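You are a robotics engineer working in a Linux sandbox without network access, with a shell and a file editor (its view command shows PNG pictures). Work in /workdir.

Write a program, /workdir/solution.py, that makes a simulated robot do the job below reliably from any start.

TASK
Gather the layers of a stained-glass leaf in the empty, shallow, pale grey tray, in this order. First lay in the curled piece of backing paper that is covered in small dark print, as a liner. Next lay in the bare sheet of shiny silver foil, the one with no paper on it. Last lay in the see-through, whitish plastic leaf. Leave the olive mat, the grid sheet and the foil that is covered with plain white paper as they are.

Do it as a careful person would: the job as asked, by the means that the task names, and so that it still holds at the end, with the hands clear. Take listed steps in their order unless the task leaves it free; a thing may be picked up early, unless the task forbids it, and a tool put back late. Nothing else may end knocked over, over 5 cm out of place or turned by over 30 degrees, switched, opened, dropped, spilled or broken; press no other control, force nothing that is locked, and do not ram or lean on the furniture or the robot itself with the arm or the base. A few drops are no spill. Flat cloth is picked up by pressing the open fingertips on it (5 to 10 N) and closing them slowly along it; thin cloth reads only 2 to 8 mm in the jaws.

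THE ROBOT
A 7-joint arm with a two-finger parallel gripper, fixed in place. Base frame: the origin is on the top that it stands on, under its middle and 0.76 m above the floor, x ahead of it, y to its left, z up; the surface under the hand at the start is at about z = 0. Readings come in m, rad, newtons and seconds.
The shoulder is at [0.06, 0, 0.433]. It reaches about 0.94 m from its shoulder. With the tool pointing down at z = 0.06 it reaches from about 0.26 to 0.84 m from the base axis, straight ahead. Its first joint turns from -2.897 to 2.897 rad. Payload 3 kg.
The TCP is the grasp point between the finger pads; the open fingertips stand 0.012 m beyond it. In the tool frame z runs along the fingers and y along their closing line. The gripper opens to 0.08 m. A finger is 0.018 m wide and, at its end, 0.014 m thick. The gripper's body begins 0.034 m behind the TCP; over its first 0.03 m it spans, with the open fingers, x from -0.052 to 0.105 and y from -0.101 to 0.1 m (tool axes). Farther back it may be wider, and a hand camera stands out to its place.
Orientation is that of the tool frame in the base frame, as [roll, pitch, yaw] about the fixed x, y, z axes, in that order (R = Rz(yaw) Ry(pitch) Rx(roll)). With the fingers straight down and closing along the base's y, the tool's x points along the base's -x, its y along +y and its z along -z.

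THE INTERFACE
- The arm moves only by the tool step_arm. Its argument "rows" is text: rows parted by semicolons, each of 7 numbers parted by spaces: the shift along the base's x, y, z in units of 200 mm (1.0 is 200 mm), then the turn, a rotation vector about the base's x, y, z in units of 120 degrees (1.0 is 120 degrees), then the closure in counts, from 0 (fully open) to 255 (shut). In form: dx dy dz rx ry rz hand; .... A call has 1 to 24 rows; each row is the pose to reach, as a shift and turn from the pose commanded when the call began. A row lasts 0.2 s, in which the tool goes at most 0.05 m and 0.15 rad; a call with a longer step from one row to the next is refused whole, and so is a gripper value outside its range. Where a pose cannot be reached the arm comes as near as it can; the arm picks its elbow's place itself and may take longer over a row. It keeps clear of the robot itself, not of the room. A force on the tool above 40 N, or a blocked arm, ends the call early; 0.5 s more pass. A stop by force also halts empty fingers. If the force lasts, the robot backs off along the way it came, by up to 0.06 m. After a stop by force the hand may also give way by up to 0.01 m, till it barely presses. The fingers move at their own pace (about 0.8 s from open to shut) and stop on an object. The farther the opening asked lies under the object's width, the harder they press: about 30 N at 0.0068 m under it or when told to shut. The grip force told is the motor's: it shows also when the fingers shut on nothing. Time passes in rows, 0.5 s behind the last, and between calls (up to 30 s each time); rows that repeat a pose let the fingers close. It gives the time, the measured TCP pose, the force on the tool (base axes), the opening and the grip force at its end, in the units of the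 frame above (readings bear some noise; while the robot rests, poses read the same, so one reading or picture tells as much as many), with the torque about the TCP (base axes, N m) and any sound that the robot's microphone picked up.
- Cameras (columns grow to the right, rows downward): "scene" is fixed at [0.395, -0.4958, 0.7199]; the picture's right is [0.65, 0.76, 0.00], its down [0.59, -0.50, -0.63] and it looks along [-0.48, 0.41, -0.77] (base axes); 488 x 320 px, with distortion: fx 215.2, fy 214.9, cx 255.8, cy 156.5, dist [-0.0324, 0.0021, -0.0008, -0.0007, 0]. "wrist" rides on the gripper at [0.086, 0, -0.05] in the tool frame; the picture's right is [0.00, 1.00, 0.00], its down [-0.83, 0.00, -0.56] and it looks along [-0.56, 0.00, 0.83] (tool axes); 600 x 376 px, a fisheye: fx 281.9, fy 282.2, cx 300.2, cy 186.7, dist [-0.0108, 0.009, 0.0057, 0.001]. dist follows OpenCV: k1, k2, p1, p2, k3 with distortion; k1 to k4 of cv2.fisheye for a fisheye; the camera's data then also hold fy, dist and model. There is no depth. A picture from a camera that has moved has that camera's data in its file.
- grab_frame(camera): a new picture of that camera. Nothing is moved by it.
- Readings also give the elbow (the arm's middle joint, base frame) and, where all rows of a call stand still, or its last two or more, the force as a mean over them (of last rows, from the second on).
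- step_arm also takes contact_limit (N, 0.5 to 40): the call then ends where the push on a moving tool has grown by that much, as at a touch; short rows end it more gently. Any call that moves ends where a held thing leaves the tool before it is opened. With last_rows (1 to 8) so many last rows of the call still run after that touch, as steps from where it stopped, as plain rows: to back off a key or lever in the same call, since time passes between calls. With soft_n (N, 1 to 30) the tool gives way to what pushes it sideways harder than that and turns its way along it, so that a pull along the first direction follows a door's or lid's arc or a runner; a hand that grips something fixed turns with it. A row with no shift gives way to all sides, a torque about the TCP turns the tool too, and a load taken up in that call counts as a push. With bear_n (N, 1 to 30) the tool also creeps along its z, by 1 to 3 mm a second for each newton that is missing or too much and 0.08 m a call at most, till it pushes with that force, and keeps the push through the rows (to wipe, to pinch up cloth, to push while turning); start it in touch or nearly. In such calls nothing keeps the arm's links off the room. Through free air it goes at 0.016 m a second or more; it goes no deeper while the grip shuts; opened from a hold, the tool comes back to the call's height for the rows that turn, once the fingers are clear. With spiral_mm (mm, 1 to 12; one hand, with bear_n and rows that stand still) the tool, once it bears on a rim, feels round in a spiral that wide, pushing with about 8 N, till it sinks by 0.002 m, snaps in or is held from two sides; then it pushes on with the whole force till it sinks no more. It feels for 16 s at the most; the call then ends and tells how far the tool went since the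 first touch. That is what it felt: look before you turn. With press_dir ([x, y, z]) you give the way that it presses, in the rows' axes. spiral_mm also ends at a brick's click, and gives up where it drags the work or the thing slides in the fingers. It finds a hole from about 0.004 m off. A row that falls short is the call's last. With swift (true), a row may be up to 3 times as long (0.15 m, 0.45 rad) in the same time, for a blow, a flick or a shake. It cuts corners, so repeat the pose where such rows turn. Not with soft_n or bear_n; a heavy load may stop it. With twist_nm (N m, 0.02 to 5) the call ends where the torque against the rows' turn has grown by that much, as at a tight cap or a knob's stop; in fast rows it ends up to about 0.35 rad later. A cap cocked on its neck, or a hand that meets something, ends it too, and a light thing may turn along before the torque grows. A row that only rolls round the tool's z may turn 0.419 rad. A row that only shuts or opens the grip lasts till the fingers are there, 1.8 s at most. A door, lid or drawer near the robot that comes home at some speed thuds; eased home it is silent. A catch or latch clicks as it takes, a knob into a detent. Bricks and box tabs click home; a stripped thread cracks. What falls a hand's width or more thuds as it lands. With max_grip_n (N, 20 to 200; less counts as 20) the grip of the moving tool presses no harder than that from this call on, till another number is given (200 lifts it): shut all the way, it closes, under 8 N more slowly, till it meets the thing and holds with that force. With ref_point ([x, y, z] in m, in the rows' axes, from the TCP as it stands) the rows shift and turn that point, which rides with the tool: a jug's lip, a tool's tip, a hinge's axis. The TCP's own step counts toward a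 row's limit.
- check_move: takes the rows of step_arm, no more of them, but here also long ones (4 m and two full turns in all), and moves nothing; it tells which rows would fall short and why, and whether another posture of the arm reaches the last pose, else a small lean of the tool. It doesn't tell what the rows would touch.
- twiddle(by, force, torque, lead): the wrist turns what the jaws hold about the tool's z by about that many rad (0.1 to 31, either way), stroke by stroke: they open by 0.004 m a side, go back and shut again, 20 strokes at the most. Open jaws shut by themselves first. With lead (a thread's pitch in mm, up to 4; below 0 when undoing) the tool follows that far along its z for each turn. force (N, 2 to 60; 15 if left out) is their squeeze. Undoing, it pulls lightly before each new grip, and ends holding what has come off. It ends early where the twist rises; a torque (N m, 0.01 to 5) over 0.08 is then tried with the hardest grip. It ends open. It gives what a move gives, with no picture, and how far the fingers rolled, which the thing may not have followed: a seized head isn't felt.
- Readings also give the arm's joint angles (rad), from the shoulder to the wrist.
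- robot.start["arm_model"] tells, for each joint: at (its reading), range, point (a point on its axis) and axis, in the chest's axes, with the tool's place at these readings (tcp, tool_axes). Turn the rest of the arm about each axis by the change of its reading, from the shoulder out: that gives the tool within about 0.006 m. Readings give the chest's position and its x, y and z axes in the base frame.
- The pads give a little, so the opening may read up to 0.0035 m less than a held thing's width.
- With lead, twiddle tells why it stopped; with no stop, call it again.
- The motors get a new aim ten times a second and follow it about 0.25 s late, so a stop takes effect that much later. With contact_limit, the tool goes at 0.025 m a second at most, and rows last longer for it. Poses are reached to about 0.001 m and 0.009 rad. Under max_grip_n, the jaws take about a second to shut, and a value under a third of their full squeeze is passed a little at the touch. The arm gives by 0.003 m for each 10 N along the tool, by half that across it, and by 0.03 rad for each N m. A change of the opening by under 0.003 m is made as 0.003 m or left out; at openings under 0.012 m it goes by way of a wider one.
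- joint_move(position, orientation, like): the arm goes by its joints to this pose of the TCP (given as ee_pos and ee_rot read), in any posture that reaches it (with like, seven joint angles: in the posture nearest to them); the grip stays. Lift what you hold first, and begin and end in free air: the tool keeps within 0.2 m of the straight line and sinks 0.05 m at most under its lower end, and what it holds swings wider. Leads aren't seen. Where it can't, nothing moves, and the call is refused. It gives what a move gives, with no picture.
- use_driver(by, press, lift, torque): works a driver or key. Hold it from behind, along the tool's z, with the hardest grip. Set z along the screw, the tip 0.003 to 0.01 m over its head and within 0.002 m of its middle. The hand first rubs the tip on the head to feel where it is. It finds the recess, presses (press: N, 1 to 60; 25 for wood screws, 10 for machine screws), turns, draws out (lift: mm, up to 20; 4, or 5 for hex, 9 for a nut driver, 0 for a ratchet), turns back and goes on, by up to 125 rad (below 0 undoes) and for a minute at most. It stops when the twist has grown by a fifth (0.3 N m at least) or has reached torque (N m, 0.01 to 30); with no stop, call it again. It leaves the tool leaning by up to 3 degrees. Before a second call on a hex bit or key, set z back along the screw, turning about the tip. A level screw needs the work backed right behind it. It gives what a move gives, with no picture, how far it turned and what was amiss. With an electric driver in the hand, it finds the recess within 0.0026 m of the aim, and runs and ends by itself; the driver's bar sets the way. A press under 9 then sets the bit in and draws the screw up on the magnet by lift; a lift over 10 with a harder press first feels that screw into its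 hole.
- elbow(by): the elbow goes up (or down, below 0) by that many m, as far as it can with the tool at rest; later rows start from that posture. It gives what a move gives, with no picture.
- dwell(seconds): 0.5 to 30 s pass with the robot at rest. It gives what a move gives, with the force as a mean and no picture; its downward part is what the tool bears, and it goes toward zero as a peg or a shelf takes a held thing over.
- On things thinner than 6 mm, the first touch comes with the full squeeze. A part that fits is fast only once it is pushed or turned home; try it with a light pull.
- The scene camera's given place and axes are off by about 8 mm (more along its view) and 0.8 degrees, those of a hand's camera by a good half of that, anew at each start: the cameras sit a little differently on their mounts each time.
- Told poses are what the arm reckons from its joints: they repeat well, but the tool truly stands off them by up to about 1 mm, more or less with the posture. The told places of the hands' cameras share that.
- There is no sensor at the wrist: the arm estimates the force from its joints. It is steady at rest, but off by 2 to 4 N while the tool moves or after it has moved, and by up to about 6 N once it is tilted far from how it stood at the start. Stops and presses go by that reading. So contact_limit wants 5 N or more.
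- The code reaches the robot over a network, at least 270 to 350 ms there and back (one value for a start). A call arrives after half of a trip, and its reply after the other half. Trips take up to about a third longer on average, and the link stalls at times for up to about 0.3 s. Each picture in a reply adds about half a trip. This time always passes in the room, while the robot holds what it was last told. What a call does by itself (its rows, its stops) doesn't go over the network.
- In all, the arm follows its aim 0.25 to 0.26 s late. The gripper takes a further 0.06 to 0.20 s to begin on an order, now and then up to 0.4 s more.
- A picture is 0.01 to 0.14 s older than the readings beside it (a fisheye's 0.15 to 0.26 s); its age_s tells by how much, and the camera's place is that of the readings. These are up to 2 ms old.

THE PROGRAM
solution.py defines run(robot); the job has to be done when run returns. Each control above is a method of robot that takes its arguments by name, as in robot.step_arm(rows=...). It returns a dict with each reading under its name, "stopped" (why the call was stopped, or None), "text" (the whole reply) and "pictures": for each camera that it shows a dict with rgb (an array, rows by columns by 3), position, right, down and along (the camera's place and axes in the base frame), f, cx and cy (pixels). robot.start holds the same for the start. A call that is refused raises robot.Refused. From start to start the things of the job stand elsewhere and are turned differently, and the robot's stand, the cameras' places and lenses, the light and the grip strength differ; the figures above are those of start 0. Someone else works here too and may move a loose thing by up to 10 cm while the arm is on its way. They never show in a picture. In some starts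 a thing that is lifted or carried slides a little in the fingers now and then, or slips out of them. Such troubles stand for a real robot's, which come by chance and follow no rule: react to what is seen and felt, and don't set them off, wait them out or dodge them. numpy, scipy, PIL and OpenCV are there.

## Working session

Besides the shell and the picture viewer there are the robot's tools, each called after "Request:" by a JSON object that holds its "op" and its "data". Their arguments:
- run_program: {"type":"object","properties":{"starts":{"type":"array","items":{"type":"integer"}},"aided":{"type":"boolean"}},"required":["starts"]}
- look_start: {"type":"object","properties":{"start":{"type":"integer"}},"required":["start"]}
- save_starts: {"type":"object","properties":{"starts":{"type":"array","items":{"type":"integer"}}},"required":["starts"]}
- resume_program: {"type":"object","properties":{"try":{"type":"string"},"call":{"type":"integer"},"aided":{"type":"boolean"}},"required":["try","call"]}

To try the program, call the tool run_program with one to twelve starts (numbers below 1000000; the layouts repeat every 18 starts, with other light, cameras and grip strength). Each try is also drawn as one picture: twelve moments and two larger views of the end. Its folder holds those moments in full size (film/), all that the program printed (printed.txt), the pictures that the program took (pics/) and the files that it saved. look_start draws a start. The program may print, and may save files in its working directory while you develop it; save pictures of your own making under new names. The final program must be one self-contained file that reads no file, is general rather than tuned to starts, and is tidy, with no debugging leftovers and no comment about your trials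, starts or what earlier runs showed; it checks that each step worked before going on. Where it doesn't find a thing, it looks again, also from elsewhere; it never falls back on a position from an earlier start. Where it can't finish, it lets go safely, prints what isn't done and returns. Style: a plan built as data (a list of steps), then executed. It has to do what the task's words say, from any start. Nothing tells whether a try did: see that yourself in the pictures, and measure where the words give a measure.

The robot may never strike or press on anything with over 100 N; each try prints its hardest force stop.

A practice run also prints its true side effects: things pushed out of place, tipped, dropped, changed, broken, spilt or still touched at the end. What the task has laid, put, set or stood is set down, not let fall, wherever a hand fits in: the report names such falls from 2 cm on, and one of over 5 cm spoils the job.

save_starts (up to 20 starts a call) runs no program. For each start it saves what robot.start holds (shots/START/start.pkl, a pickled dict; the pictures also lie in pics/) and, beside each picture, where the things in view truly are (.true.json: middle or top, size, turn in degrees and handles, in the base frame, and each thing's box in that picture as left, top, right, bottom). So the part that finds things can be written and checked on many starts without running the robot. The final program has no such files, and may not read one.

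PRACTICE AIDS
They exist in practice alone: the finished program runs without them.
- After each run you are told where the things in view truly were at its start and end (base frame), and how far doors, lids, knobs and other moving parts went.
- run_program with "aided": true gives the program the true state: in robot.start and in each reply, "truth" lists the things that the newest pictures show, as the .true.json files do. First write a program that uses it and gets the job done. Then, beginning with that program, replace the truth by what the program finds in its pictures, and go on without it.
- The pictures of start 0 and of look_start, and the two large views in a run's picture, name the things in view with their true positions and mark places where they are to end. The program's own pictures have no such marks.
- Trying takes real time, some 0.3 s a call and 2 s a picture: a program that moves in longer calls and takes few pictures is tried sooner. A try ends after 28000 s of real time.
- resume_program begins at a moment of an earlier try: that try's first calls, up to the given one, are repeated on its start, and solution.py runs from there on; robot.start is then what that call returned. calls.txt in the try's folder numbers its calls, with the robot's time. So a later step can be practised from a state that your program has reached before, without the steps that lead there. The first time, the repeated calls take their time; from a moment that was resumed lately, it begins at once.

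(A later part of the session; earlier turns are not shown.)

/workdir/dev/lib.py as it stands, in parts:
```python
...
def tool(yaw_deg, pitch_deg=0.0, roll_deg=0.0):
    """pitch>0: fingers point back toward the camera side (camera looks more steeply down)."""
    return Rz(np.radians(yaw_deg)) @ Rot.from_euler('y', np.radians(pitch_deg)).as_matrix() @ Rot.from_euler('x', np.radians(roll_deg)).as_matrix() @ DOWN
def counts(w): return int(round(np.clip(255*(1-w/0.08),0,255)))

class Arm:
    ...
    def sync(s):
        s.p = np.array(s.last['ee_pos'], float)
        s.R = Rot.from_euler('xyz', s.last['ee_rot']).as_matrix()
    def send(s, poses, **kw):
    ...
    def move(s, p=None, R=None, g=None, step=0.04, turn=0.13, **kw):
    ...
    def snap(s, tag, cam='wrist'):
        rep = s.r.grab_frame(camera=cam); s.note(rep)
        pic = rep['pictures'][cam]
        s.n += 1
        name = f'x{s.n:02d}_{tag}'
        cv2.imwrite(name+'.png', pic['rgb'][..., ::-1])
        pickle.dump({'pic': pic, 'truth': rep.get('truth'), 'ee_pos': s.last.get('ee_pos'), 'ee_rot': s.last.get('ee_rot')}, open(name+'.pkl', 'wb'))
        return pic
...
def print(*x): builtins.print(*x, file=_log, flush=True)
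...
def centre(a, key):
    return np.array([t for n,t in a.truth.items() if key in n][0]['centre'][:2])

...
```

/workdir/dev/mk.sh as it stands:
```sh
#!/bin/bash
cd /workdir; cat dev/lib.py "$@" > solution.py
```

```bash
cd /workdir; cat > dev/common.py <<'E'
def T(a,key): return [t for n,t in a.truth.items() if key in n][0]
def unit(deg): return np.array([np.cos(np.radians(deg)), np.sin(np.radians(deg))])
def st(a,key):
    t=T(a,key); return f"{key[:5]} c{[round(v*1e3) for v in t['centre']]} top{round(t.get('top_z',0)*1e3)} o{t.get('lies_open')} "+str([[round(v*1e3) for v in c] for c in t.get('own_corners',[])]).replace(' ','')
def L(a, tag, *keys):
    r = a.last; R = Rot.from_euler('xyz', r['ee_rot']).as_matrix()
    print(f"{tag:8s} t{r['clock']:.0f} p{[round(v*1e3,1) for v in r['ee_pos']]} r{R[2,1]*1e3:+.0f} F{r['wrist_force']} w{r['gripper_width']*1e3:.1f} g{r['gripper_force']}", (r['stopped'] or '')[8:45], *[st(a,k) for k in keys])
def turnto(a, p, yaw0, yaw1, step=0.04, pitch0=0, pitch1=0, g=None):
    p0 = a.p.copy(); n = int(max(1, np.ceil(np.linalg.norm(np.array(p)-p0)/step), np.ceil(np.hypot(yaw1-yaw0,pitch1-pitch0)/7.5)))
    g = a.g if g is None else g
    poses = [(p0+(np.array(p)-p0)*k/n, tool(yaw0+(yaw1-yaw0)*k/n, pitch0+(pitch1-pitch0)*k/n), g) for k in range(1,n+1)]
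    for i in range(0,n,22):
        rep = a.send(poses[i:i+22])
        if rep['stopped']: L(a,'STOP'); break
    if np.linalg.norm(a.p-a.last['ee_pos'])>0.006: print('SHORT', a.p, a.last['text'][-300:]); a.sync()
def glide(a, p1, w1, n, R1=None, **kw):
    """shift and change the opening together"""
    p0, g0, R0 = a.p.copy(), a.g, a.R; R1 = R0 if R1 is None else R1
    rv = Rot.from_matrix(R1@R0.T).as_rotvec()
    return a.send([(p0+(np.array(p1)-p0)*k/n, Rot.from_rotvec(rv*k/n).as_matrix()@R0, round(g0+(counts(w1)-g0)*k/n)) for k in range(1,n+1)], **kw)
def variant(robot, n): return int(round(abs(robot.start['ee_pos'][0])*1e4+abs(robot.start['ee_pos'][1])*1e4)) % n
def tray(a):
    t = T(a,'marker tray'); return np.array(t['centre'][:2]), (t['yaw']+45)%90-45
E
cat > dev/e11.py <<'E'
def run(robot):
    a = Arm(robot); v = variant(robot,3); print('variant', v)
    a.move([a.p[0],a.p[1],0.27]); turnto(a,[0.33,0.15,0.12],0,70)
    c = centre(a,'printed'); F = c+[-0.0415,-0.048]
    def at(u,w,z): return [F[0]+u,F[1]+w,z]
    yaw,pitch,w,va = [(50,20,0.07,0.045),(50,20,0.08,0.026),(58,26,0.078,0.04)][v]
    ty = unit(yaw+90); g = np.array([-0.011,va])-w/2*ty
    turnto(a,at(g[0]+0.04,g[1]+0.02,0.08),70,yaw,pitch1=pitch,g=counts(w)); turnto(a,at(g[0]+0.004,g[1]+0.004,0.035),yaw,yaw,0.02,pitch,pitch); a.snap('pre')
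    turnto(a,at(*g,0.0205),yaw,yaw,0.008,pitch,pitch); L(a,'down','printed'); a.snap('down')
    if v==1:
        n=8; p=[]
        for k in range(1,n+1):
            y=yaw+(90-yaw)*k/n; A=np.array([-0.011+0.021*k/n,va-0.004*k/n]); p.append((at(*(A-w/2*unit(y+90)),0.0205-0.002*k/n),tool(y,pitch*(1-k/n)),a.g))
        a.send(p); L(a,'turned','printed'); a.snap('turned'); yaw,pitch=90,0
    for ww in (0.04,0.02,0.006):
        glide(a,a.p,ww,5); L(a,'close','printed'); a.snap('close')
    turnto(a,a.p+[0.005,0.003,0.015],yaw,yaw,0.005,pitch,pitch); turnto(a,at(0.07,0.04,0.1),yaw,90,0.02,pitch,0); L(a,'up','printed'); a.snap('up')
    tc,tyaw = tray(a); p = tc+0.028*unit(tyaw)-0.043*unit(tyaw+90)
    turnto(a,[p[0],p[1],0.10], 90, 180+tyaw); a.move([p[0],p[1],0.06], step=0.015); a.move([p[0],p[1],0.021], step=0.01); glide(a,a.p,0.048,8); a.move(a.p+[0,0,0.05],step=0.015)
    turnto(a,[tc[0],tc[1]-0.02,0.17],180+tyaw,90); a.snap('tray'); L(a,'done','printed'); print(tc, [ (n,t['centre']) for n,t in a.truth.items() if 'white' in n or 'mat' in n or 'crinkled' in n])
E
dev/mk.sh dev/common.py dev/e11.py
```

```text
(no output)
```

Request:
{"op": "run_program", "data": {"starts": [4,16,22,34,40,52], "aided": true}}

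```text
start 4: the program ran to its end; ended at 44 s after 23 calls; force stops 0; side effects: none; picture: runs/015_start4/film.png
truly, at the start (base frame, m): printed backing paper middle [0.248, 0.165, 0.004], its own corners [[0.239, 0.118, 0.01], [0.307, 0.119, 0.001], [0.306, 0.213, 0.0], [0.237, 0.212, 0.01]], 77% lying open; marker tray middle [0.195, 0.565, 0.011], turned 175.0 degrees; flat foil piece middle [0.53, 0.1, 0.0], its own corners [[0.464, 0.045, 0.0], [0.603, 0.055, 0.0], [0.596, 0.155, 0.0], [0.457, 0.145, 0.0]], 100% lying open; uncolored acetate leaf middle [0.085, 0.402, 0.0], its own corners [[0.051, 0.393, 0.0], [0.095, 0.367, 0.0], [0.114, 0.41, 0.0], [0.077, 0.436, 0.0]], 100% lying open; fine tip cap middle [0.347, 0.35, 0.008], turned 28.0 degrees; marker middle [0.363, 0.308, 0.008], turned 176.0 degrees; fine tip cap middle [0.369, 0.385, 0.007], turned 176.0 degrees; alcohol spray bottle trigger middle [0.419, 0.59, 0.18], turned to -0.0 degrees (shut 0.0, open 20.0); marker middle [0.334, 0.274, 0.008], turned 5.0 degrees; fine tip cap middle [0.387, 0.386, 0.007], turned 9.0 degrees; marker middle [0.399, 0.31, 0.007], turned 9.0 degrees; fine tip cap middle [0.42, 0.338, 0.007], turned -176.0 degrees; brush tip cap middle [0.36, 0.263, 0.008], turned 176.0 degrees; brush tip cap middle [0.407, 0.265, 0.007], turned 9.0 degrees; marker middle [0.425, 0.261, 0.007], turned -176.0 degrees; brush tip cap middle [0.327, 0.229, 0.008], turned -23.0 degrees
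truly, at the end (base frame, m): printed backing paper middle [0.268, 0.155, 0.004], its own corners [[0.26, 0.107, 0.009], [0.329, 0.11, 0.001], [0.325, 0.204, 0.001], [0.256, 0.201, 0.01]], 77% lying open; marker tray middle [0.195, 0.565, 0.011], turned 175.0 degrees; flat foil piece middle [0.53, 0.1, 0.0], its own corners [[0.464, 0.045, 0.0], [0.603, 0.055, 0.0], [0.596, 0.155, 0.0], [0.457, 0.145, 0.0]], 100% lying open; uncolored acetate leaf middle [0.085, 0.402, 0.0], its own corners [[0.051, 0.393, 0.0], [0.095, 0.367, 0.0], [0.114, 0.41, 0.0], [0.077, 0.436, 0.0]], 100% lying open; lid middle [0.34, 0.59, 0.066], turned 0.0 degrees; bead jar middle [0.34, 0.59, 0.034], turned 0.0 degrees; alcohol spray bottle trigger middle [0.419, 0.59, 0.18], turned to -0.0 degrees (shut 0.0, open 20.0); bone folder middle [0.213, 0.39, 0.003], turned 8.0 degrees; pen pot middle [0.0, 0.585, 0.049], turned 0.0 degrees; alcohol spray bottle middle [0.45, 0.59, 0.112], turned 0.0 degrees; fine tip cap middle [0.369, 0.385, 0.007], turned 176.0 degrees; fine tip cap middle [0.347, 0.35, 0.008], turned 98.0 degrees; fine tip cap middle [0.387, 0.386, 0.007], turned 9.0 degrees; glue bottle middle [-0.1, 0.6, 0.088], turned 0.0 degrees; marker middle [0.363, 0.308, 0.008], turned 176.0 degrees; marker middle [0.334, 0.274, 0.008], turned 135.0 degrees
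truly, parts that move: alcohol spray bottle trigger turns from 0 (shut) to 20 (open) degrees: -0 at the start, -0 to -0 on the way, -0 at the end

start 16: the program ran to its end; ended at 41 s after 23 calls; force stops 0; side effects: none; picture: runs/015_start16/film.png
truly, at the start (base frame, m): printed backing paper middle [0.248, 0.115, 0.004], its own corners [[0.239, 0.068, 0.01], [0.307, 0.069, 0.001], [0.306, 0.163, 0.0], [0.237, 0.162, 0.01]], 77% lying open; marker tray middle [0.184, 0.495, 0.011], turned 83.0 degrees; flat foil piece middle [0.53, 0.05, 0.0], its own corners [[0.464, -0.005, 0.0], [0.603, 0.005, 0.0], [0.596, 0.105, 0.0], [0.457, 0.095, 0.0]], 100% lying open; fine tip cap middle [0.42, 0.288, 0.007], turned -176.0 degrees; marker middle [0.425, 0.211, 0.007], turned -176.0 degrees; marker middle [0.399, 0.26, 0.007], turned 9.0 degrees; card with a powdered leaf middle [0.535, 0.225, 0.0], its own corners [[0.585, 0.149, 0.0], [0.59, 0.297, 0.0], [0.485, 0.301, 0.0], [0.48, 0.153, 0.0]], 100% lying open; brush tip cap middle [0.407, 0.215, 0.007], turned 9.0 degrees; sponge middle [0.525, 0.385, 0.016]; brush tip cap middle [0.428, 0.166, 0.007], turned -176.0 degrees; fine tip cap middle [0.387, 0.336, 0.007], turned 9.0 degrees; marker middle [0.363, 0.258, 0.008], turned 176.0 degrees; alcohol spray bottle trigger middle [0.419, 0.54, 0.18], turned to -0.0 degrees (shut 0.0, open 20.0); fine tip cap middle [0.369, 0.335, 0.007], turned 176.0 degrees; brush tip cap middle [0.36, 0.213, 0.008], turned 176.0 degrees; fine tip cap middle [0.347, 0.3, 0.008], turned 28.0 degrees
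truly, at the end (base frame, m): printed backing paper middle [0.266, 0.11, 0.004], its own corners [[0.267, 0.062, 0.01], [0.334, 0.076, 0.001], [0.314, 0.168, 0.001], [0.247, 0.154, 0.01]], 77% lying open; marker tray middle [0.184, 0.495, 0.011], turned 83.0 degrees; flat foil piece middle [0.53, 0.05, 0.0], its own corners [[0.464, -0.005, 0.0], [0.603, 0.005, 0.0], [0.596, 0.105, 0.0], [0.457, 0.095, 0.0]], 100% lying open; uncolored acetate leaf middle [0.085, 0.352, 0.0], its own corners [[0.051, 0.343, 0.0], [0.095, 0.317, 0.0], [0.114, 0.36, 0.0], [0.077, 0.386, 0.0]], 100% lying open; lid middle [0.34, 0.54, 0.066], turned 0.0 degrees; bone folder middle [0.213, 0.34, 0.003], turned 8.0 degrees; bead jar middle [0.34, 0.54, 0.034], turned 0.0 degrees; pen pot middle [0.0, 0.535, 0.049], turned 0.0 degrees; alcohol spray bottle trigger middle [0.419, 0.54, 0.18], turned to -0.0 degrees (shut 0.0, open 20.0); fine tip cap middle [0.369, 0.335, 0.007], turned 176.0 degrees; fine tip cap middle [0.347, 0.3, 0.008], turned 25.0 degrees; alcohol spray bottle middle [0.45, 0.54, 0.112], turned 0.0 degrees; fine tip cap middle [0.387, 0.336, 0.007], turned 9.0 degrees; glue bottle middle [-0.1, 0.55, 0.088], turned 0.0 degrees; marker middle [0.363, 0.258, 0.008], turned 176.0 degrees; marker middle [0.334, 0.224, 0.008], turned 3.0 degrees
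truly, parts that move: alcohol spray bottle trigger turns from 0 (shut) to 20 (open) degrees: -0 at the start, -0 to -0 on the way, -0 at the end

start 22: the program crashed; ended at 22 s after 16 calls; force stops 0; side effects: printed backing is still touched; picture: runs/015_start22/film.png
truly, at the start (base frame, m): printed backing paper middle [0.248, 0.165, 0.004], its own corners [[0.239, 0.118, 0.01], [0.307, 0.119, 0.001], [0.306, 0.213, 0.0], [0.237, 0.212, 0.01]], 77% lying open; marker tray middle [0.195, 0.565, 0.011], turned 175.0 degrees; flat foil piece middle [0.53, 0.1, 0.0], its own corners [[0.464, 0.045, 0.0], [0.603, 0.055, 0.0], [0.596, 0.155, 0.0], [0.457, 0.145, 0.0]], 100% lying open; uncolored acetate leaf middle [0.085, 0.402, 0.0], its own corners [[0.051, 0.393, 0.0], [0.095, 0.367, 0.0], [0.114, 0.41, 0.0], [0.077, 0.436, 0.0]], 100% lying open; alcohol spray bottle trigger middle [0.419, 0.59, 0.18], turned to -0.0 degrees (shut 0.0, open 20.0); lid middle [0.34, 0.59, 0.066], turned 0.0 degrees; bone folder middle [0.213, 0.39, 0.003], turned 8.0 degrees; bead jar middle [0.34, 0.59, 0.034], turned 0.0 degrees; fine tip cap middle [0.369, 0.385, 0.007], turned 176.0 degrees; fine tip cap middle [0.347, 0.35, 0.008], turned 28.0 degrees; alcohol spray bottle middle [0.45, 0.59, 0.112], turned 0.0 degrees; fine tip cap middle [0.387, 0.386, 0.007], turned 9.0 degrees; pen pot middle [0.0, 0.585, 0.049], turned 0.0 degrees; marker middle [0.363, 0.308, 0.008], turned 176.0 degrees; marker middle [0.334, 0.274, 0.008], turned 5.0 degrees; marker middle [0.399, 0.31, 0.007], turned 9.0 degrees
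truly, at the end (base frame, m): printed backing paper middle [0.289, 0.152, 0.01], its own corners [[0.244, 0.125, 0.012], [0.337, 0.091, 0.012], [0.36, 0.183, 0.009], [0.282, 0.201, 0.029]], 78% lying open; marker tray middle [0.195, 0.565, 0.011], turned 175.0 degrees; flat foil piece middle [0.53, 0.1, 0.0], its own corners [[0.464, 0.045, 0.0], [0.603, 0.055, 0.0], [0.596, 0.155, 0.0], [0.457, 0.145, 0.0]], 100% lying open; silicone mat middle [0.183, 0.167, 0.001], its own corners [[0.134, 0.074, 0.001], [0.276, 0.118, 0.001], [0.233, 0.26, 0.001], [0.09, 0.216, 0.001]], 100% lying open; grid paper sheet middle [0.148, 0.2, 0.0], its own corners [[-0.068, 0.06, 0.0], [0.364, 0.06, 0.0], [0.364, 0.34, 0.0], [-0.068, 0.34, 0.0]], 100% lying open; white backing paper middle [0.141, 0.195, 0.003], its own corners [[0.08, 0.134, 0.001], [0.171, 0.18, 0.018], [0.207, 0.255, 0.007], [0.06, 0.222, 0.001]], 95% lying open; crinkled foil piece middle [0.136, 0.184, 0.002], its own corners [[0.081, 0.123, 0.0], [0.193, 0.15, 0.004], [0.189, 0.244, 0.004], [0.065, 0.216, 0.001]], 100% lying open; marker middle [0.334, 0.274, 0.008], turned 92.0 degrees; brush tip cap middle [0.428, 0.216, 0.007], turned -176.0 degrees; marker middle [0.363, 0.308, 0.008], turned 176.0 degrees; marker middle [0.425, 0.261, 0.007], turned -176.0 degrees; marker middle [0.399, 0.31, 0.007], turned 9.0 degrees; card with a powdered leaf middle [0.535, 0.275, 0.0], its own corners [[0.585, 0.199, 0.0], [0.59, 0.347, 0.0], [0.485, 0.351, 0.0], [0.48, 0.203, 0.0]], 100% lying open; sponge middle [0.525, 0.435, 0.016]; ink pad middle [0.68, 0.125, 0.008], turned 0.0 degrees
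truly, parts that move: alcohol spray bottle trigger turns from 0 (shut) to 20 (open) degrees: -0 at the start, -0 to -0 on the way, -0 at the end
Traceback (most recent call last):
  File "solution.py", line 179, in run
    turnto(a,a.p+[0.005,0.003,0.015],yaw,yaw,0.005,pitch,pitch); turnto(a,at(0.07,0.04,0.1),yaw,90,0.02,pitch,0); L(a,'up','printed'); a.snap('up')
    ~~~~~~^^^^^^^^^^^^^^^^^^^^^^^^^^^^^^^^^^^^^^^^^^^^^^^^^^^^^
  File "solution.py", line 152, in turnto
    rep = a.send(poses[i:i+22])
  File "solution.py", line 32, in send
    rep = s.r.step_arm(rows='; '.join(rows), **kw)
Refused: row 1 steps farther than a row can; nothing moved

start 34: the program ran to its end; ended at 39 s after 23 calls; force stops 0; side effects: none; picture: runs/015_start34/film.png
truly, at the start (base frame, m): printed backing paper middle [0.248, 0.115, 0.004], its own corners [[0.239, 0.068, 0.01], [0.307, 0.069, 0.001], [0.306, 0.163, 0.0], [0.237, 0.162, 0.01]], 77% lying open; marker tray middle [0.184, 0.495, 0.011], turned 83.0 degrees; flat foil piece middle [0.53, 0.05, 0.0], its own corners [[0.464, -0.005, 0.0], [0.603, 0.005, 0.0], [0.596, 0.105, 0.0], [0.457, 0.095, 0.0]], 100% lying open; uncolored acetate leaf middle [0.085, 0.352, 0.0], its own corners [[0.051, 0.343, 0.0], [0.095, 0.317, 0.0], [0.114, 0.36, 0.0], [0.077, 0.386, 0.0]], 100% lying open; pen pot middle [0.0, 0.535, 0.049], turned 0.0 degrees; glue bottle middle [-0.1, 0.55, 0.088], turned 0.0 degrees; bone folder middle [0.213, 0.34, 0.003], turned 8.0 degrees; glue stick middle [-0.17, 0.56, 0.049], turned 0.0 degrees; pencil middle [-0.12, 0.35, 0.004], turned 80.0 degrees; lid middle [0.34, 0.54, 0.066], turned 0.0 degrees; bead jar middle [0.34, 0.54, 0.034], turned 0.0 degrees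; alcohol spray bottle trigger middle [0.419, 0.54, 0.18], turned to -0.0 degrees (shut 0.0, open 20.0); eraser middle [-0.17, 0.235, 0.006], turned 15.0 degrees; grid paper sheet middle [0.148, 0.15, 0.0], its own corners [[-0.068, 0.01, 0.0], [0.364, 0.01, 0.0], [0.364, 0.29, 0.0], [-0.068, 0.29, 0.0]], 100% lying open; white backing paper middle [0.141, 0.145, 0.003], its own corners [[0.08, 0.084, 0.001], [0.171, 0.13, 0.018], [0.207, 0.205, 0.007], [0.06, 0.172, 0.001]], 95% lying open; fine tip cap middle [0.347, 0.3, 0.008], turned 28.0 degrees
truly, at the end (base frame, m): printed backing paper middle [0.265, 0.111, 0.004], its own corners [[0.267, 0.063, 0.01], [0.333, 0.08, 0.001], [0.31, 0.171, 0.001], [0.243, 0.154, 0.01]], 77% lying open; marker tray middle [0.184, 0.495, 0.011], turned 83.0 degrees; flat foil piece middle [0.53, 0.05, 0.0], its own corners [[0.464, -0.005, 0.0], [0.603, 0.005, 0.0], [0.596, 0.105, 0.0], [0.457, 0.095, 0.0]], 100% lying open; uncolored acetate leaf middle [0.085, 0.352, 0.0], its own corners [[0.051, 0.343, 0.0], [0.095, 0.317, 0.0], [0.114, 0.36, 0.0], [0.077, 0.386, 0.0]], 100% lying open; lid middle [0.34, 0.54, 0.066], turned 0.0 degrees; bone folder middle [0.213, 0.34, 0.003], turned 8.0 degrees; bead jar middle [0.34, 0.54, 0.034], turned 0.0 degrees; pen pot middle [0.0, 0.535, 0.049], turned 0.0 degrees; alcohol spray bottle trigger middle [0.419, 0.54, 0.18], turned to -0.0 degrees (shut 0.0, open 20.0); fine tip cap middle [0.369, 0.335, 0.007], turned 176.0 degrees; fine tip cap middle [0.347, 0.3, 0.008], turned 98.0 degrees; alcohol spray bottle middle [0.45, 0.54, 0.112], turned 0.0 degrees; fine tip cap middle [0.387, 0.336, 0.007], turned 9.0 degrees; glue bottle middle [-0.1, 0.55, 0.088], turned 0.0 degrees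; marker middle [0.363, 0.258, 0.008], turned 176.0 degrees; marker middle [0.334, 0.224, 0.008], turned 143.0 degrees
truly, parts that move: alcohol spray bottle trigger turns from 0 (shut) to 20 (open) degrees: -0 at the start, -0 to -0 on the way, -0 at the end

start 40: the program crashed; ended at 27 s after 17 calls; force stops 0; side effects: none; picture: runs/015_start40/film.png
truly, at the start (base frame, m): printed backing paper middle [0.248, 0.165, 0.004], its own corners [[0.239, 0.118, 0.01], [0.307, 0.119, 0.001], [0.306, 0.213, 0.0], [0.237, 0.212, 0.01]], 77% lying open; marker tray middle [0.195, 0.565, 0.011], turned 175.0 degrees; flat foil piece middle [0.53, 0.1, 0.0], its own corners [[0.464, 0.045, 0.0], [0.603, 0.055, 0.0], [0.596, 0.155, 0.0], [0.457, 0.145, 0.0]], 100% lying open; uncolored acetate leaf middle [0.085, 0.402, 0.0], its own corners [[0.051, 0.393, 0.0], [0.095, 0.367, 0.0], [0.114, 0.41, 0.0], [0.077, 0.436, 0.0]], 100% lying open; brush tip cap middle [0.407, 0.265, 0.007], turned 9.0 degrees; marker middle [0.425, 0.261, 0.007], turned -176.0 degrees; brush tip cap middle [0.36, 0.263, 0.008], turned 176.0 degrees; marker middle [0.399, 0.31, 0.007], turned 9.0 degrees; marker middle [0.363, 0.308, 0.008], turned 176.0 degrees; marker middle [0.334, 0.274, 0.008], turned 5.0 degrees; brush tip cap middle [0.428, 0.216, 0.007], turned -176.0 degrees; fine tip cap middle [0.42, 0.338, 0.007], turned -176.0 degrees; brush tip cap middle [0.327, 0.229, 0.008], turned -23.0 degrees; fine tip cap middle [0.347, 0.35, 0.008], turned 28.0 degrees; fine tip cap middle [0.387, 0.386, 0.007], turned 9.0 degrees; fine tip cap middle [0.369, 0.385, 0.007], turned 176.0 degrees
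truly, at the end (base frame, m): printed backing paper middle [0.263, 0.182, 0.004], its own corners [[0.267, 0.134, 0.01], [0.333, 0.154, 0.001], [0.307, 0.244, 0.001], [0.241, 0.225, 0.01]], 78% lying open; marker tray middle [0.195, 0.565, 0.011], turned 175.0 degrees; flat foil piece middle [0.53, 0.1, 0.0], its own corners [[0.464, 0.045, 0.0], [0.603, 0.055, 0.0], [0.596, 0.155, 0.0], [0.457, 0.145, 0.0]], 100% lying open; uncolored acetate leaf middle [0.085, 0.402, 0.0], its own corners [[0.051, 0.393, 0.0], [0.095, 0.367, 0.0], [0.114, 0.41, 0.0], [0.077, 0.436, 0.0]], 100% lying open; silicone mat middle [0.183, 0.167, 0.001], its own corners [[0.134, 0.074, 0.001], [0.276, 0.118, 0.001], [0.233, 0.26, 0.001], [0.09, 0.216, 0.001]], 100% lying open; grid paper sheet middle [0.148, 0.2, 0.0], its own corners [[-0.068, 0.06, 0.0], [0.364, 0.06, 0.0], [0.364, 0.34, 0.0], [-0.068, 0.34, 0.0]], 100% lying open; white backing paper middle [0.141, 0.195, 0.003], its own corners [[0.08, 0.134, 0.001], [0.171, 0.18, 0.018], [0.207, 0.255, 0.007], [0.06, 0.222, 0.001]], 95% lying open; crinkled foil piece middle [0.136, 0.184, 0.002], its own corners [[0.081, 0.123, 0.0], [0.193, 0.15, 0.004], [0.189, 0.244, 0.004], [0.065, 0.216, 0.001]], 100% lying open; brush tip cap middle [0.327, 0.229, 0.008], turned -23.0 degrees; brush tip cap middle [0.36, 0.263, 0.008], turned 176.0 degrees; marker middle [0.334, 0.274, 0.008], turned 5.0 degrees; brush tip cap middle [0.428, 0.216, 0.007], turned -176.0 degrees; brush tip cap middle [0.407, 0.265, 0.007], turned 9.0 degrees; marker middle [0.363, 0.308, 0.008], turned 176.0 degrees; marker middle [0.425, 0.261, 0.007], turned -176.0 degrees; marker middle [0.399, 0.31, 0.007], turned 9.0 degrees
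Traceback (most recent call last):
  File "solution.py", line 179, in run
    turnto(a,a.p+[0.005,0.003,0.015],yaw,yaw,0.005,pitch,pitch); turnto(a,at(0.07,0.04,0.1),yaw,90,0.02,pitch,0); L(a,'up','printed'); a.snap('up')
                                                                 ~~~~~~^^^^^^^^^^^^^^^^^^^^^^^^^^^^^^^^^^^^^^^^^
  File "solution.py", line 152, in turnto
    rep = a.send(poses[i:i+22])
  File "solution.py", line 32, in send
    rep = s.r.step_arm(rows='; '.join(rows), **kw)
Refused: row 1 steps farther than a row can; nothing moved

start 52: the program ran to its end; ended at 42 s after 23 calls; force stops 0; side effects: none; picture: runs/015_start52/film.png
truly, at the start (base frame, m): printed backing paper middle [0.248, 0.115, 0.004], its own corners [[0.239, 0.068, 0.01], [0.307, 0.069, 0.001], [0.306, 0.163, 0.0], [0.237, 0.162, 0.01]], 77% lying open; marker tray middle [0.184, 0.495, 0.011], turned 83.0 degrees; flat foil piece middle [0.53, 0.05, 0.0], its own corners [[0.464, -0.005, 0.0], [0.603, 0.005, 0.0], [0.596, 0.105, 0.0], [0.457, 0.095, 0.0]], 100% lying open; uncolored acetate leaf middle [0.085, 0.352, 0.0], its own corners [[0.051, 0.343, 0.0], [0.095, 0.317, 0.0], [0.114, 0.36, 0.0], [0.077, 0.386, 0.0]], 100% lying open; pen pot middle [0.0, 0.535, 0.049], turned 0.0 degrees; alcohol spray bottle trigger middle [0.419, 0.54, 0.18], turned to -0.0 degrees (shut 0.0, open 20.0); lid middle [0.34, 0.54, 0.066], turned 0.0 degrees; bone folder middle [0.213, 0.34, 0.003], turned 8.0 degrees; bead jar middle [0.34, 0.54, 0.034], turned 0.0 degrees; glue bottle middle [-0.1, 0.55, 0.088], turned 0.0 degrees; alcohol spray bottle middle [0.45, 0.54, 0.112], turned 0.0 degrees; fine tip cap middle [0.369, 0.335, 0.007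], turned 176.0 degrees; fine tip cap middle [0.347, 0.3, 0.008], turned 28.0 degrees; fine tip cap middle [0.387, 0.336, 0.007], turned 9.0 degrees; marker middle [0.363, 0.258, 0.008], turned 176.0 degrees; pencil middle [-0.12, 0.35, 0.004], turned 80.0 degrees
truly, at the end (base frame, m): printed backing paper middle [0.273, 0.085, 0.004], its own corners [[0.242, 0.047, 0.004], [0.304, 0.016, 0.002], [0.347, 0.1, 0.001], [0.287, 0.129, 0.007]], 77% lying open; marker tray middle [0.184, 0.495, 0.011], turned 83.0 degrees; flat foil piece middle [0.53, 0.05, 0.0], its own corners [[0.464, -0.005, 0.0], [0.603, 0.005, 0.0], [0.596, 0.105, 0.0], [0.457, 0.095, 0.0]], 100% lying open; uncolored acetate leaf middle [0.085, 0.352, 0.0], its own corners [[0.051, 0.343, 0.0], [0.095, 0.317, 0.0], [0.114, 0.36, 0.0], [0.077, 0.386, 0.0]], 100% lying open; bone folder middle [0.213, 0.34, 0.003], turned 8.0 degrees; lid middle [0.34, 0.54, 0.066], turned 0.0 degrees; bead jar middle [0.34, 0.54, 0.034], turned 0.0 degrees; pen pot middle [0.0, 0.535, 0.049], turned 0.0 degrees; fine tip cap middle [0.369, 0.335, 0.007], turned 176.0 degrees; fine tip cap middle [0.347, 0.3, 0.008], turned 84.0 degrees; fine tip cap middle [0.387, 0.336, 0.007], turned 9.0 degrees; alcohol spray bottle trigger middle [0.419, 0.54, 0.18], turned to -0.0 degrees (shut 0.0, open 20.0); marker middle [0.363, 0.258, 0.008], turned 176.0 degrees; alcohol spray bottle middle [0.45, 0.54, 0.112], turned 0.0 degrees; marker middle [0.334, 0.224, 0.008], turned 96.0 degrees; marker middle [0.399, 0.26, 0.007], turned 9.0 degrees
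truly, parts that move: alcohol spray bottle trigger turns from 0 (shut) to 20 (open) degrees: -0 at the start, -0 to -0 on the way, -0 at the end
```

```bash
cd /workdir; for k in 4 16 22 34 40 52; do echo == $k; cat runs/015_start$k/log.txt | cut -c1-260; done
```

```text
== 4
variant 2
down     t9 p[228.5, 137.1, 21.8] r-1 F[1.0, 0.8, -0.5] w80.1 g0.1  print c[248, 165, 4] top11 o0.77 [[239,118,10],[307,119,1],[306,213,1],[237,212,10]]
close    t16 p[228.7, 137.1, 22.2] r-1 F[0.2, 0.4, -0.5] w40.0 g0.2  print c[254, 164, 3] top11 o0.77 [[250,116,6],[318,123,1],[308,217,1],[240,210,9]]
close    t20 p[228.6, 137.0, 22.1] r-1 F[0.1, 0.4, -0.4] w19.0 g0.2  print c[261, 161, 3] top11 o0.77 [[260,113,2],[327,125,1],[311,217,1],[245,206,4]]
close    t24 p[228.6, 137.1, 22.2] r-1 F[-0.1, 0.4, 0.0] w0.0 g0.0  print c[269, 154, 4] top11 o0.77 [[262,107,9],[329,110,1],[325,204,0],[256,201,11]]
up       t28 p[277.4, 157.5, 102.4] r-6 F[-1.4, 0.4, -0.2] w5.9 g0.0  print c[268, 155, 4] top11 o0.77 [[260,107,9],[329,110,1],[325,204,1],[256,201,10]]
done     t43 p[194.7, 546.0, 171.7] r+2 F[-0.3, 1.1, 0.8] w47.9 g0.1  print c[268, 155, 4] top11 o0.77 [[260,107,9],[329,110,1],[325,204,1],[256,201,10]]
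[0.195 0.565] [('silicone mat', [0.183, 0.167, 0.001]), ('white backing paper', [0.142, 0.195, 0.003]), ('crinkled foil piece', [0.137, 0.183, 0.002])]
== 16
variant 2
down     t8 p[230.2, 87.3, 23.9] r+1 F[-0.1, 0.0, -1.9] w80.2 g0.1  print c[248, 115, 4] top11 o0.77 [[239,68,10],[307,69,1],[306,163,1],[237,162,10]]
close    t11 p[230.1, 87.4, 23.9] r+1 F[0.1, -0.1, -1.9] w39.9 g0.1  print c[254, 114, 4] top11 o0.77 [[250,67,8],[318,75,1],[307,168,1],[239,160,9]]
close    t14 p[230.1, 87.4, 23.8] r+1 F[-0.1, 0.0, -1.9] w19.0 g0.0  print c[261, 113, 3] top11 o0.77 [[262,65,3],[329,81,1],[307,172,1],[241,157,7]]
close    t22 p[230.2, 87.4, 23.9] r+1 F[0.1, 0.0, -1.8] w6.5 g0.0  print c[266, 110, 3] top11 o0.77 [[268,62,6],[334,76,1],[314,168,1],[247,154,7]]
up       t27 p[277.0, 107.8, 104.0] r+1 F[0.9, -1.5, -1.6] w6.5 g0.1  print c[266, 110, 4] top11 o0.77 [[267,62,10],[334,76,1],[314,168,1],[247,154,10]]
done     t41 p[184.9, 475.6, 173.3] r-2 F[0.0, 0.5, -0.8] w47.5 g0.1  print c[266, 110, 4] top11 o0.77 [[267,62,10],[334,76,1],[314,168,1],[247,154,10]]
[0.184 0.495] [('silicone mat', [0.183, 0.117, 0.001]), ('white backing paper', [0.142, 0.145, 0.003]), ('crinkled foil piece', [0.136, 0.133, 0.002])]
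== 22
variant 1
down     t9 p[226.1, 117.0, 20.7] r+1 F[-0.3, 1.6, -0.2] w80.0 g0.1  print c[248, 165, 4] top11 o0.77 [[239,118,10],[307,119,1],[306,213,1],[237,212,10]]
turned   t12 p[244.0, 127.7, 19.6] r+2 F[-1.6, -0.5, -0.3] w80.0 g0.0  print c[251, 166, 4] top11 o0.77 [[243,119,10],[312,122,1],[308,215,1],[239,212,10]]
close    t16 p[244.1, 127.8, 19.6] r+2 F[-1.4, -0.2, -0.8] w39.9 g0.1  print c[267, 169, 4] top11 o0.77 [[262,121,9],[331,130,1],[320,223,1],[252,215,10]]
close    t18 p[244.1, 127.7, 19.5] r+2 F[-1.5, 0.0, -1.0] w20.2 g0.2  print c[284, 153, 8] top34 o0.79 [[253,125,9],[335,95,0],[353,187,1],[275,202,28]]
close    t21 p[244.1, 127.7, 19.5] r+2 F[-1.4, 0.0, -1.0] w6.9 g0.2 in row 5: the held thing left the too print c[287, 155, 14] top41 o0.77 [[246,125,11],[339,97,7],[356,188,21],[275,201,41]]
== 34
variant 2
down     t9 p[229.4, 87.5, 24.6] r+3 F[-0.9, 0.9, 0.6] w80.0 g0.2  print c[248, 115, 4] top11 o0.77 [[239,68,10],[307,69,1],[306,163,0],[237,162,10]]
close    t12 p[229.3, 87.4, 24.3] r+3 F[-1.0, 0.9, 0.5] w40.0 g0.1  print c[253, 115, 4] top11 o0.77 [[250,67,8],[318,76,1],[306,169,1],[238,160,9]]
close    t15 p[229.3, 87.5, 24.2] r+3 F[-1.1, 1.1, 0.4] w20.2 g0.0  print c[260, 114, 3] top11 o0.77 [[262,66,3],[328,83,1],[305,174,1],[239,157,7]]
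close    t19 p[229.3, 87.5, 24.2] r+5 F[-1.0, 1.0, 0.5] w5.3 g0.1  print c[265, 111, 3] top11 o0.77 [[267,63,8],[333,80,1],[310,171,1],[244,154,9]]
up       t23 p[277.7, 107.4, 103.9] r-0 F[-0.4, -0.6, -0.9] w5.3 g0.0  print c[265, 111, 4] top11 o0.77 [[267,63,10],[333,80,1],[310,171,1],[243,154,10]]
done     t38 p[184.4, 476.1, 173.6] r+2 F[-0.1, 1.7, -1.2] w48.3 g0.1  print c[265, 111, 4] top11 o0.77 [[267,63,10],[333,80,1],[310,171,1],[243,154,10]]
[0.184 0.495] [('white backing paper', [0.142, 0.145, 0.003]), ('silicone mat', [0.183, 0.117, 0.001]), ('crinkled foil piece', [0.136, 0.134, 0.002])]
== 40
variant 1
down     t8 p[226.2, 117.2, 20.0] r-3 F[0.1, -1.4, 0.7] w80.0 g0.1  print c[248, 165, 4] top11 o0.77 [[239,118,10],[307,119,1],[306,213,1],[237,212,10]]
turned   t10 p[234.1, 121.6, 19.8] r-2 F[-0.7, -1.0, 0.8] w80.0 g0.0  print c[248, 165, 4] top11 o0.77 [[239,118,10],[307,119,1],[306,213,1],[237,212,10]]
close    t18 p[234.1, 121.6, 19.7] r-2 F[-0.6, -1.0, 0.6] w40.0 g0.2  print c[256, 166, 4] top11 o0.77 [[258,118,9],[325,134,1],[302,225,1],[235,209,10]]
close    t22 p[234.3, 121.9, 20.4] r-2 F[-0.6, -1.1, 0.8] w19.1 g0.0  print c[261, 176, 4] top11 o0.77 [[264,128,10],[330,147,1],[305,237,1],[239,219,10]]
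close    t24 p[234.2, 121.8, 20.3] r-2 F[-0.6, -1.1, 0.8] w8.3 g0.0  print c[263, 182, 4] top11 o0.77 [[267,134,10],[333,153,1],[307,243,1],[241,224,10]]
SHORT [0.2615 0.142  0.0335] ripper_width: 0.0065
gripper_force: 0.0
joint angles: [0.859, 0.616, -0.11, 2.906, 0.086, -0.115, -0.349]
elbow: [0.23, 0.1831, 0.643]
joints allow a turn about the tool's z of: [0.873, -0.175]
chest position: [-0.0001, -0.0001, 0.4331]
chest axes: [[1.0, 0.0, 0.0], [0.0, 1.0, 0.0], [0.0, 0.0, 1.0]]
== 52
variant 2
down     t10 p[228.8, 85.8, 20.4] r+1 F[1.0, 0.9, 1.2] w80.0 g0.1  print c[248, 115, 4] top11 o0.77 [[239,68,10],[307,69,1],[306,163,1],[237,162,10]]
close    t17 p[228.8, 85.8, 20.3] r+1 F[1.0, 0.5, 1.4] w40.0 g0.1  print c[255, 114, 3] top11 o0.77 [[250,66,4],[318,73,1],[308,167,1],[240,159,8]]
close    t21 p[228.8, 85.9, 20.2] r+1 F[1.1, 0.6, 1.3] w21.1 g0.1  print c[263, 109, 3] top11 o0.76 [[257,61,2],[325,67,1],[317,160,1],[250,155,4]]
close    t24 p[228.8, 85.9, 20.3] r+1 F[1.0, 0.7, 1.5] w5.2 g0.0  print c[273, 86, 6] top15 o0.77 [[243,47,4],[308,19,10],[346,105,11],[284,130,12]]
up       t28 p[276.4, 107.2, 99.4] r+2 F[0.5, 0.5, -1.3] w5.2 g0.0  print c[273, 85, 4] top13 o0.77 [[242,47,4],[304,16,2],[347,100,1],[287,129,7]]
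SHORT [0.184 0.475 0.17 ]  of reach, approached as far as the arm can: row 5 (row 5: joint 5, 6 at its end (1 is at the shoulder); short by 0.006 m and 0.07 rad)
joints allow a turn about the tool's z of: [0.349, -5.236]
chest position: [-0.0001, 0.0002, 0.4328]
chest axes: [[1.0, 0.0, 0.0], [0.0, 1.0, 0.0], [0.0, 0.0, 1.0]]
done     t41 p[197.5, 456.9, 106.8] r-13 F[0.1, -0.1, -0.8] w48.2 g0.0  print c[273, 85, 4] top13 o0.77 [[242,47,4],[304,16,2],[347,100,1],[287,129,7]]
[0.184 0.495] [('silicone mat', [0.183, 0.117, 0.001]), ('white backing paper', [0.142, 0.145, 0.003]), ('crinkled foil piece', [0.137, 0.133, 0.002])]
```

```bash
cd /workdir; cat > dev/e12.py <<'E'
def still(a): a.send([(a.p,a.R,a.g)])
def frame(a):
    k = np.array(T(a,'printed')['own_corners'])[:,:2]
    v = k[2]-k[1]; v/=np.linalg.norm(v); u=np.array([v[1],-v[0]])
    return k[1]-0.1*u, u, v, np.degrees(np.arctan2(v[1],v[0]))
def run(robot):
    a = Arm(robot); vf = variant(robot,3); vl = variant(robot,2); print('variants', vf, vl)
    a.move([a.p[0],a.p[1],0.27])
    turnto(a,[0.2,0.42,0.27], 0, 90); still(a); a.snap('s1')
    turnto(a,[0.36,0.22,0.27], 90, 150); still(a); a.snap('s2')
    turnto(a,[0.42,0.10,0.27], 150, 90); still(a); a.snap('s3')
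    turnto(a,[0.45,0.15,0.27], 90, 20); still(a); a.snap('s4')
    F,u,v,yaw = frame(a); c = F+0.05*u+0.047*v
    turnto(a,[max(c[0],0.3),c[1]-0.01,0.14],20,90); still(a); a.snap('paper')
    cur=90
    if F[0]<0.235:
        y2=yaw+68; A=F-0.012*u+0.048*v; g=A-0.04*unit(y2+90)
        turnto(a,[g[0]+0.04,g[1],0.07],90,y2,g=0); turnto(a,[g[0],g[1],0.035],y2,y2,0.02); turnto(a,[g[0],g[1],0.018],y2,y2,0.008); L(a,'hook','printed'); a.snap('hook'); print(a.last['joint angles'])
        e=g+0.036*u-0.004*v; turnto(a,[e[0],e[1],0.018],y2,y2,0.005); L(a,'drawn','printed'); turnto(a,[e[0],e[1],0.04],y2,y2,0.01)
        F,u,v,yaw = frame(a); c = F+0.05*u+0.047*v
        turnto(a,[max(c[0],0.3),c[1]-0.01,0.14],y2,90); still(a); a.snap('paper')
    g=F+0.019*u+0.018*v
    turnto(a,[g[0],g[1],0.06],90,yaw,g=counts(0.055)); still(a); a.snap('paper_pre')
    turnto(a,[g[0],g[1],0.019],yaw,yaw,0.012); L(a,'down'); glide(a,a.p,0.006,12); L(a,'closed','printed')
    a.move(a.p+[0,0,0.015],step=0.005); a.move(a.p+[0.02,0,0.05],step=0.02); still(a); a.snap('paper_held'); L(a,'up','printed')
    tc,ty = tray(a); p = tc+0.02*unit(ty)-0.046*unit(ty+90)
    turnto(a,[p[0],p[1],0.09], yaw, 180+ty); still(a); a.snap('paper_over'); a.move([p[0],p[1],0.06], step=0.015); a.move([p[0],p[1],0.021], step=0.01); glide(a,a.p,0.044,8); a.move(a.p+[0,0,0.05],step=0.015)
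    turnto(a,[tc[0],tc[1]-0.02,0.17],180+ty,90,g=0); still(a); a.snap('tray1'); L(a,'done','printed'); print(tc,ty)
    c = centre(a,'flat foil'); fy=94
    turnto(a,[c[0],c[1]-0.01,0.17],90,fy); still(a); a.snap('foil')
    a.move([c[0],c[1],0.06], g=counts(0.066)); still(a); a.snap('foil_pre')
    a.move([c[0],c[1],0.017],step=0.015); a.move([c[0],c[1],0.0105],step=0.002); L(a,'press')
    for i in range(3):
        glide(a,a.p,0,12); L(a,'closed','flat foil')
        if a.last['gripper_width']<0.003: break
        a.g=counts(a.last['gripper_width']); a.move([c[0],c[1],0.0105],step=0.002)
    a.g=255; a.move(a.p+[0,0,0.015],step=0.005); a.move([c[0],c[1],0.09],step=0.02); still(a); a.snap('foil_held'); L(a,'up','flat foil')
    p = tc+0.026*unit(ty+90)
    turnto(a,[p[0],p[1],0.09],fy,90+ty); still(a); a.snap('foil_over')
    a.move([p[0],p[1],0.04], step=0.015); a.move([p[0],p[1],0.02], step=0.007); L(a,'low','flat foil')
    if vf==0:
        a.send([(a.p,a.R,a.g)]*8, bear_n=8); L(a,'bear')
        glide(a,a.p,0.066,16,bear_n=8); L(a,'spread','flat foil')
    if vf==1:
        a.move([p[0],p[1],0.0175]); glide(a,a.p,0.012,2); L(a,'let')
        a.send([(a.p,a.R,a.g)]*8, bear_n=9); L(a,'bear')
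        for w in (0.03,0.048,0.066): glide(a,a.p,w,5,bear_n=9); L(a,'spread','flat foil')
    if vf==2:
        a.move([p[0],p[1],0.0175]); glide(a,a.p,0.012,2); L(a,'let')
        for w in (0.021,0.03,0.039,0.048,0.057,0.066):
            a.move([p[0],p[1],0.0175]); a.sync(); a.R=tool(90+ty); a.move([p[0],p[1],0.0135],step=0.002); L(a,'press'); glide(a,a.p,w,1); L(a,'spread','flat foil')
    a.move(a.p+[0,0,0.01],step=0.005); a.sync(); turnto(a,[p[0],p[1],0.07],90+ty,90+ty,0.02)
    turnto(a,[tc[0],tc[1]-0.02,0.17],90+ty,90,g=0); still(a); a.snap('tray2'); L(a,'done','printed','flat foil')
    for attempt in range(3):
        c = centre(a,'acetate')-[0.002,0]
        turnto(a,[c[0],c[1]-0.005,0.11],90,90,g=0); still(a); a.snap('leaf')
        g = c-0.008*tool(90)[:2,1]
        a.move([g[0],g[1],0.05], tool(90,0,0.5), g=counts(0.058)); still(a); a.snap('leaf_pre')
        a.move([g[0],g[1],0.016],step=0.015); a.move([g[0],g[1],0.0095],step=0.002); L(a,'press')
        glide(a,a.p+(-0.012*tool(90)[:,1] if vl else 0),0.028,5); L(a,'closed','acetate')
        if a.last['stopped']: a.g=counts(a.last['gripper_width']); glide(a,a.p,0.028,3); L(a,'closed2','acetate')
        a.snap('leaf_closed')
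        a.move(a.p+[0,0,0.012], step=0.004); a.sync(); a.R=tool(90); a.move([a.p[0],a.p[1],0.06], step=0.02); still(a); a.snap('leaf_held'); L(a,'lift','acetate')
        if T(a,'acetate')['top_z']>0.04: break
    p = tc+0.012*unit(ty+90)
    a.move([p[0],p[1],0.065], tool(90), step=0.025); still(a); a.snap('leaf_over')
    a.move([p[0],p[1],0.032], step=0.01); L(a,'down','acetate'); glide(a,a.p,0.078,10)
    a.move([p[0],p[1],0.07], step=0.015); a.move([tc[0],tc[1]-0.02,0.17]); still(a); a.snap('tray3'); L(a,'done','printed','flat foil','acetate'); print(tray(a))
E
dev/mk.sh dev/common.py dev/e12.py
```

```text
(no output)
```

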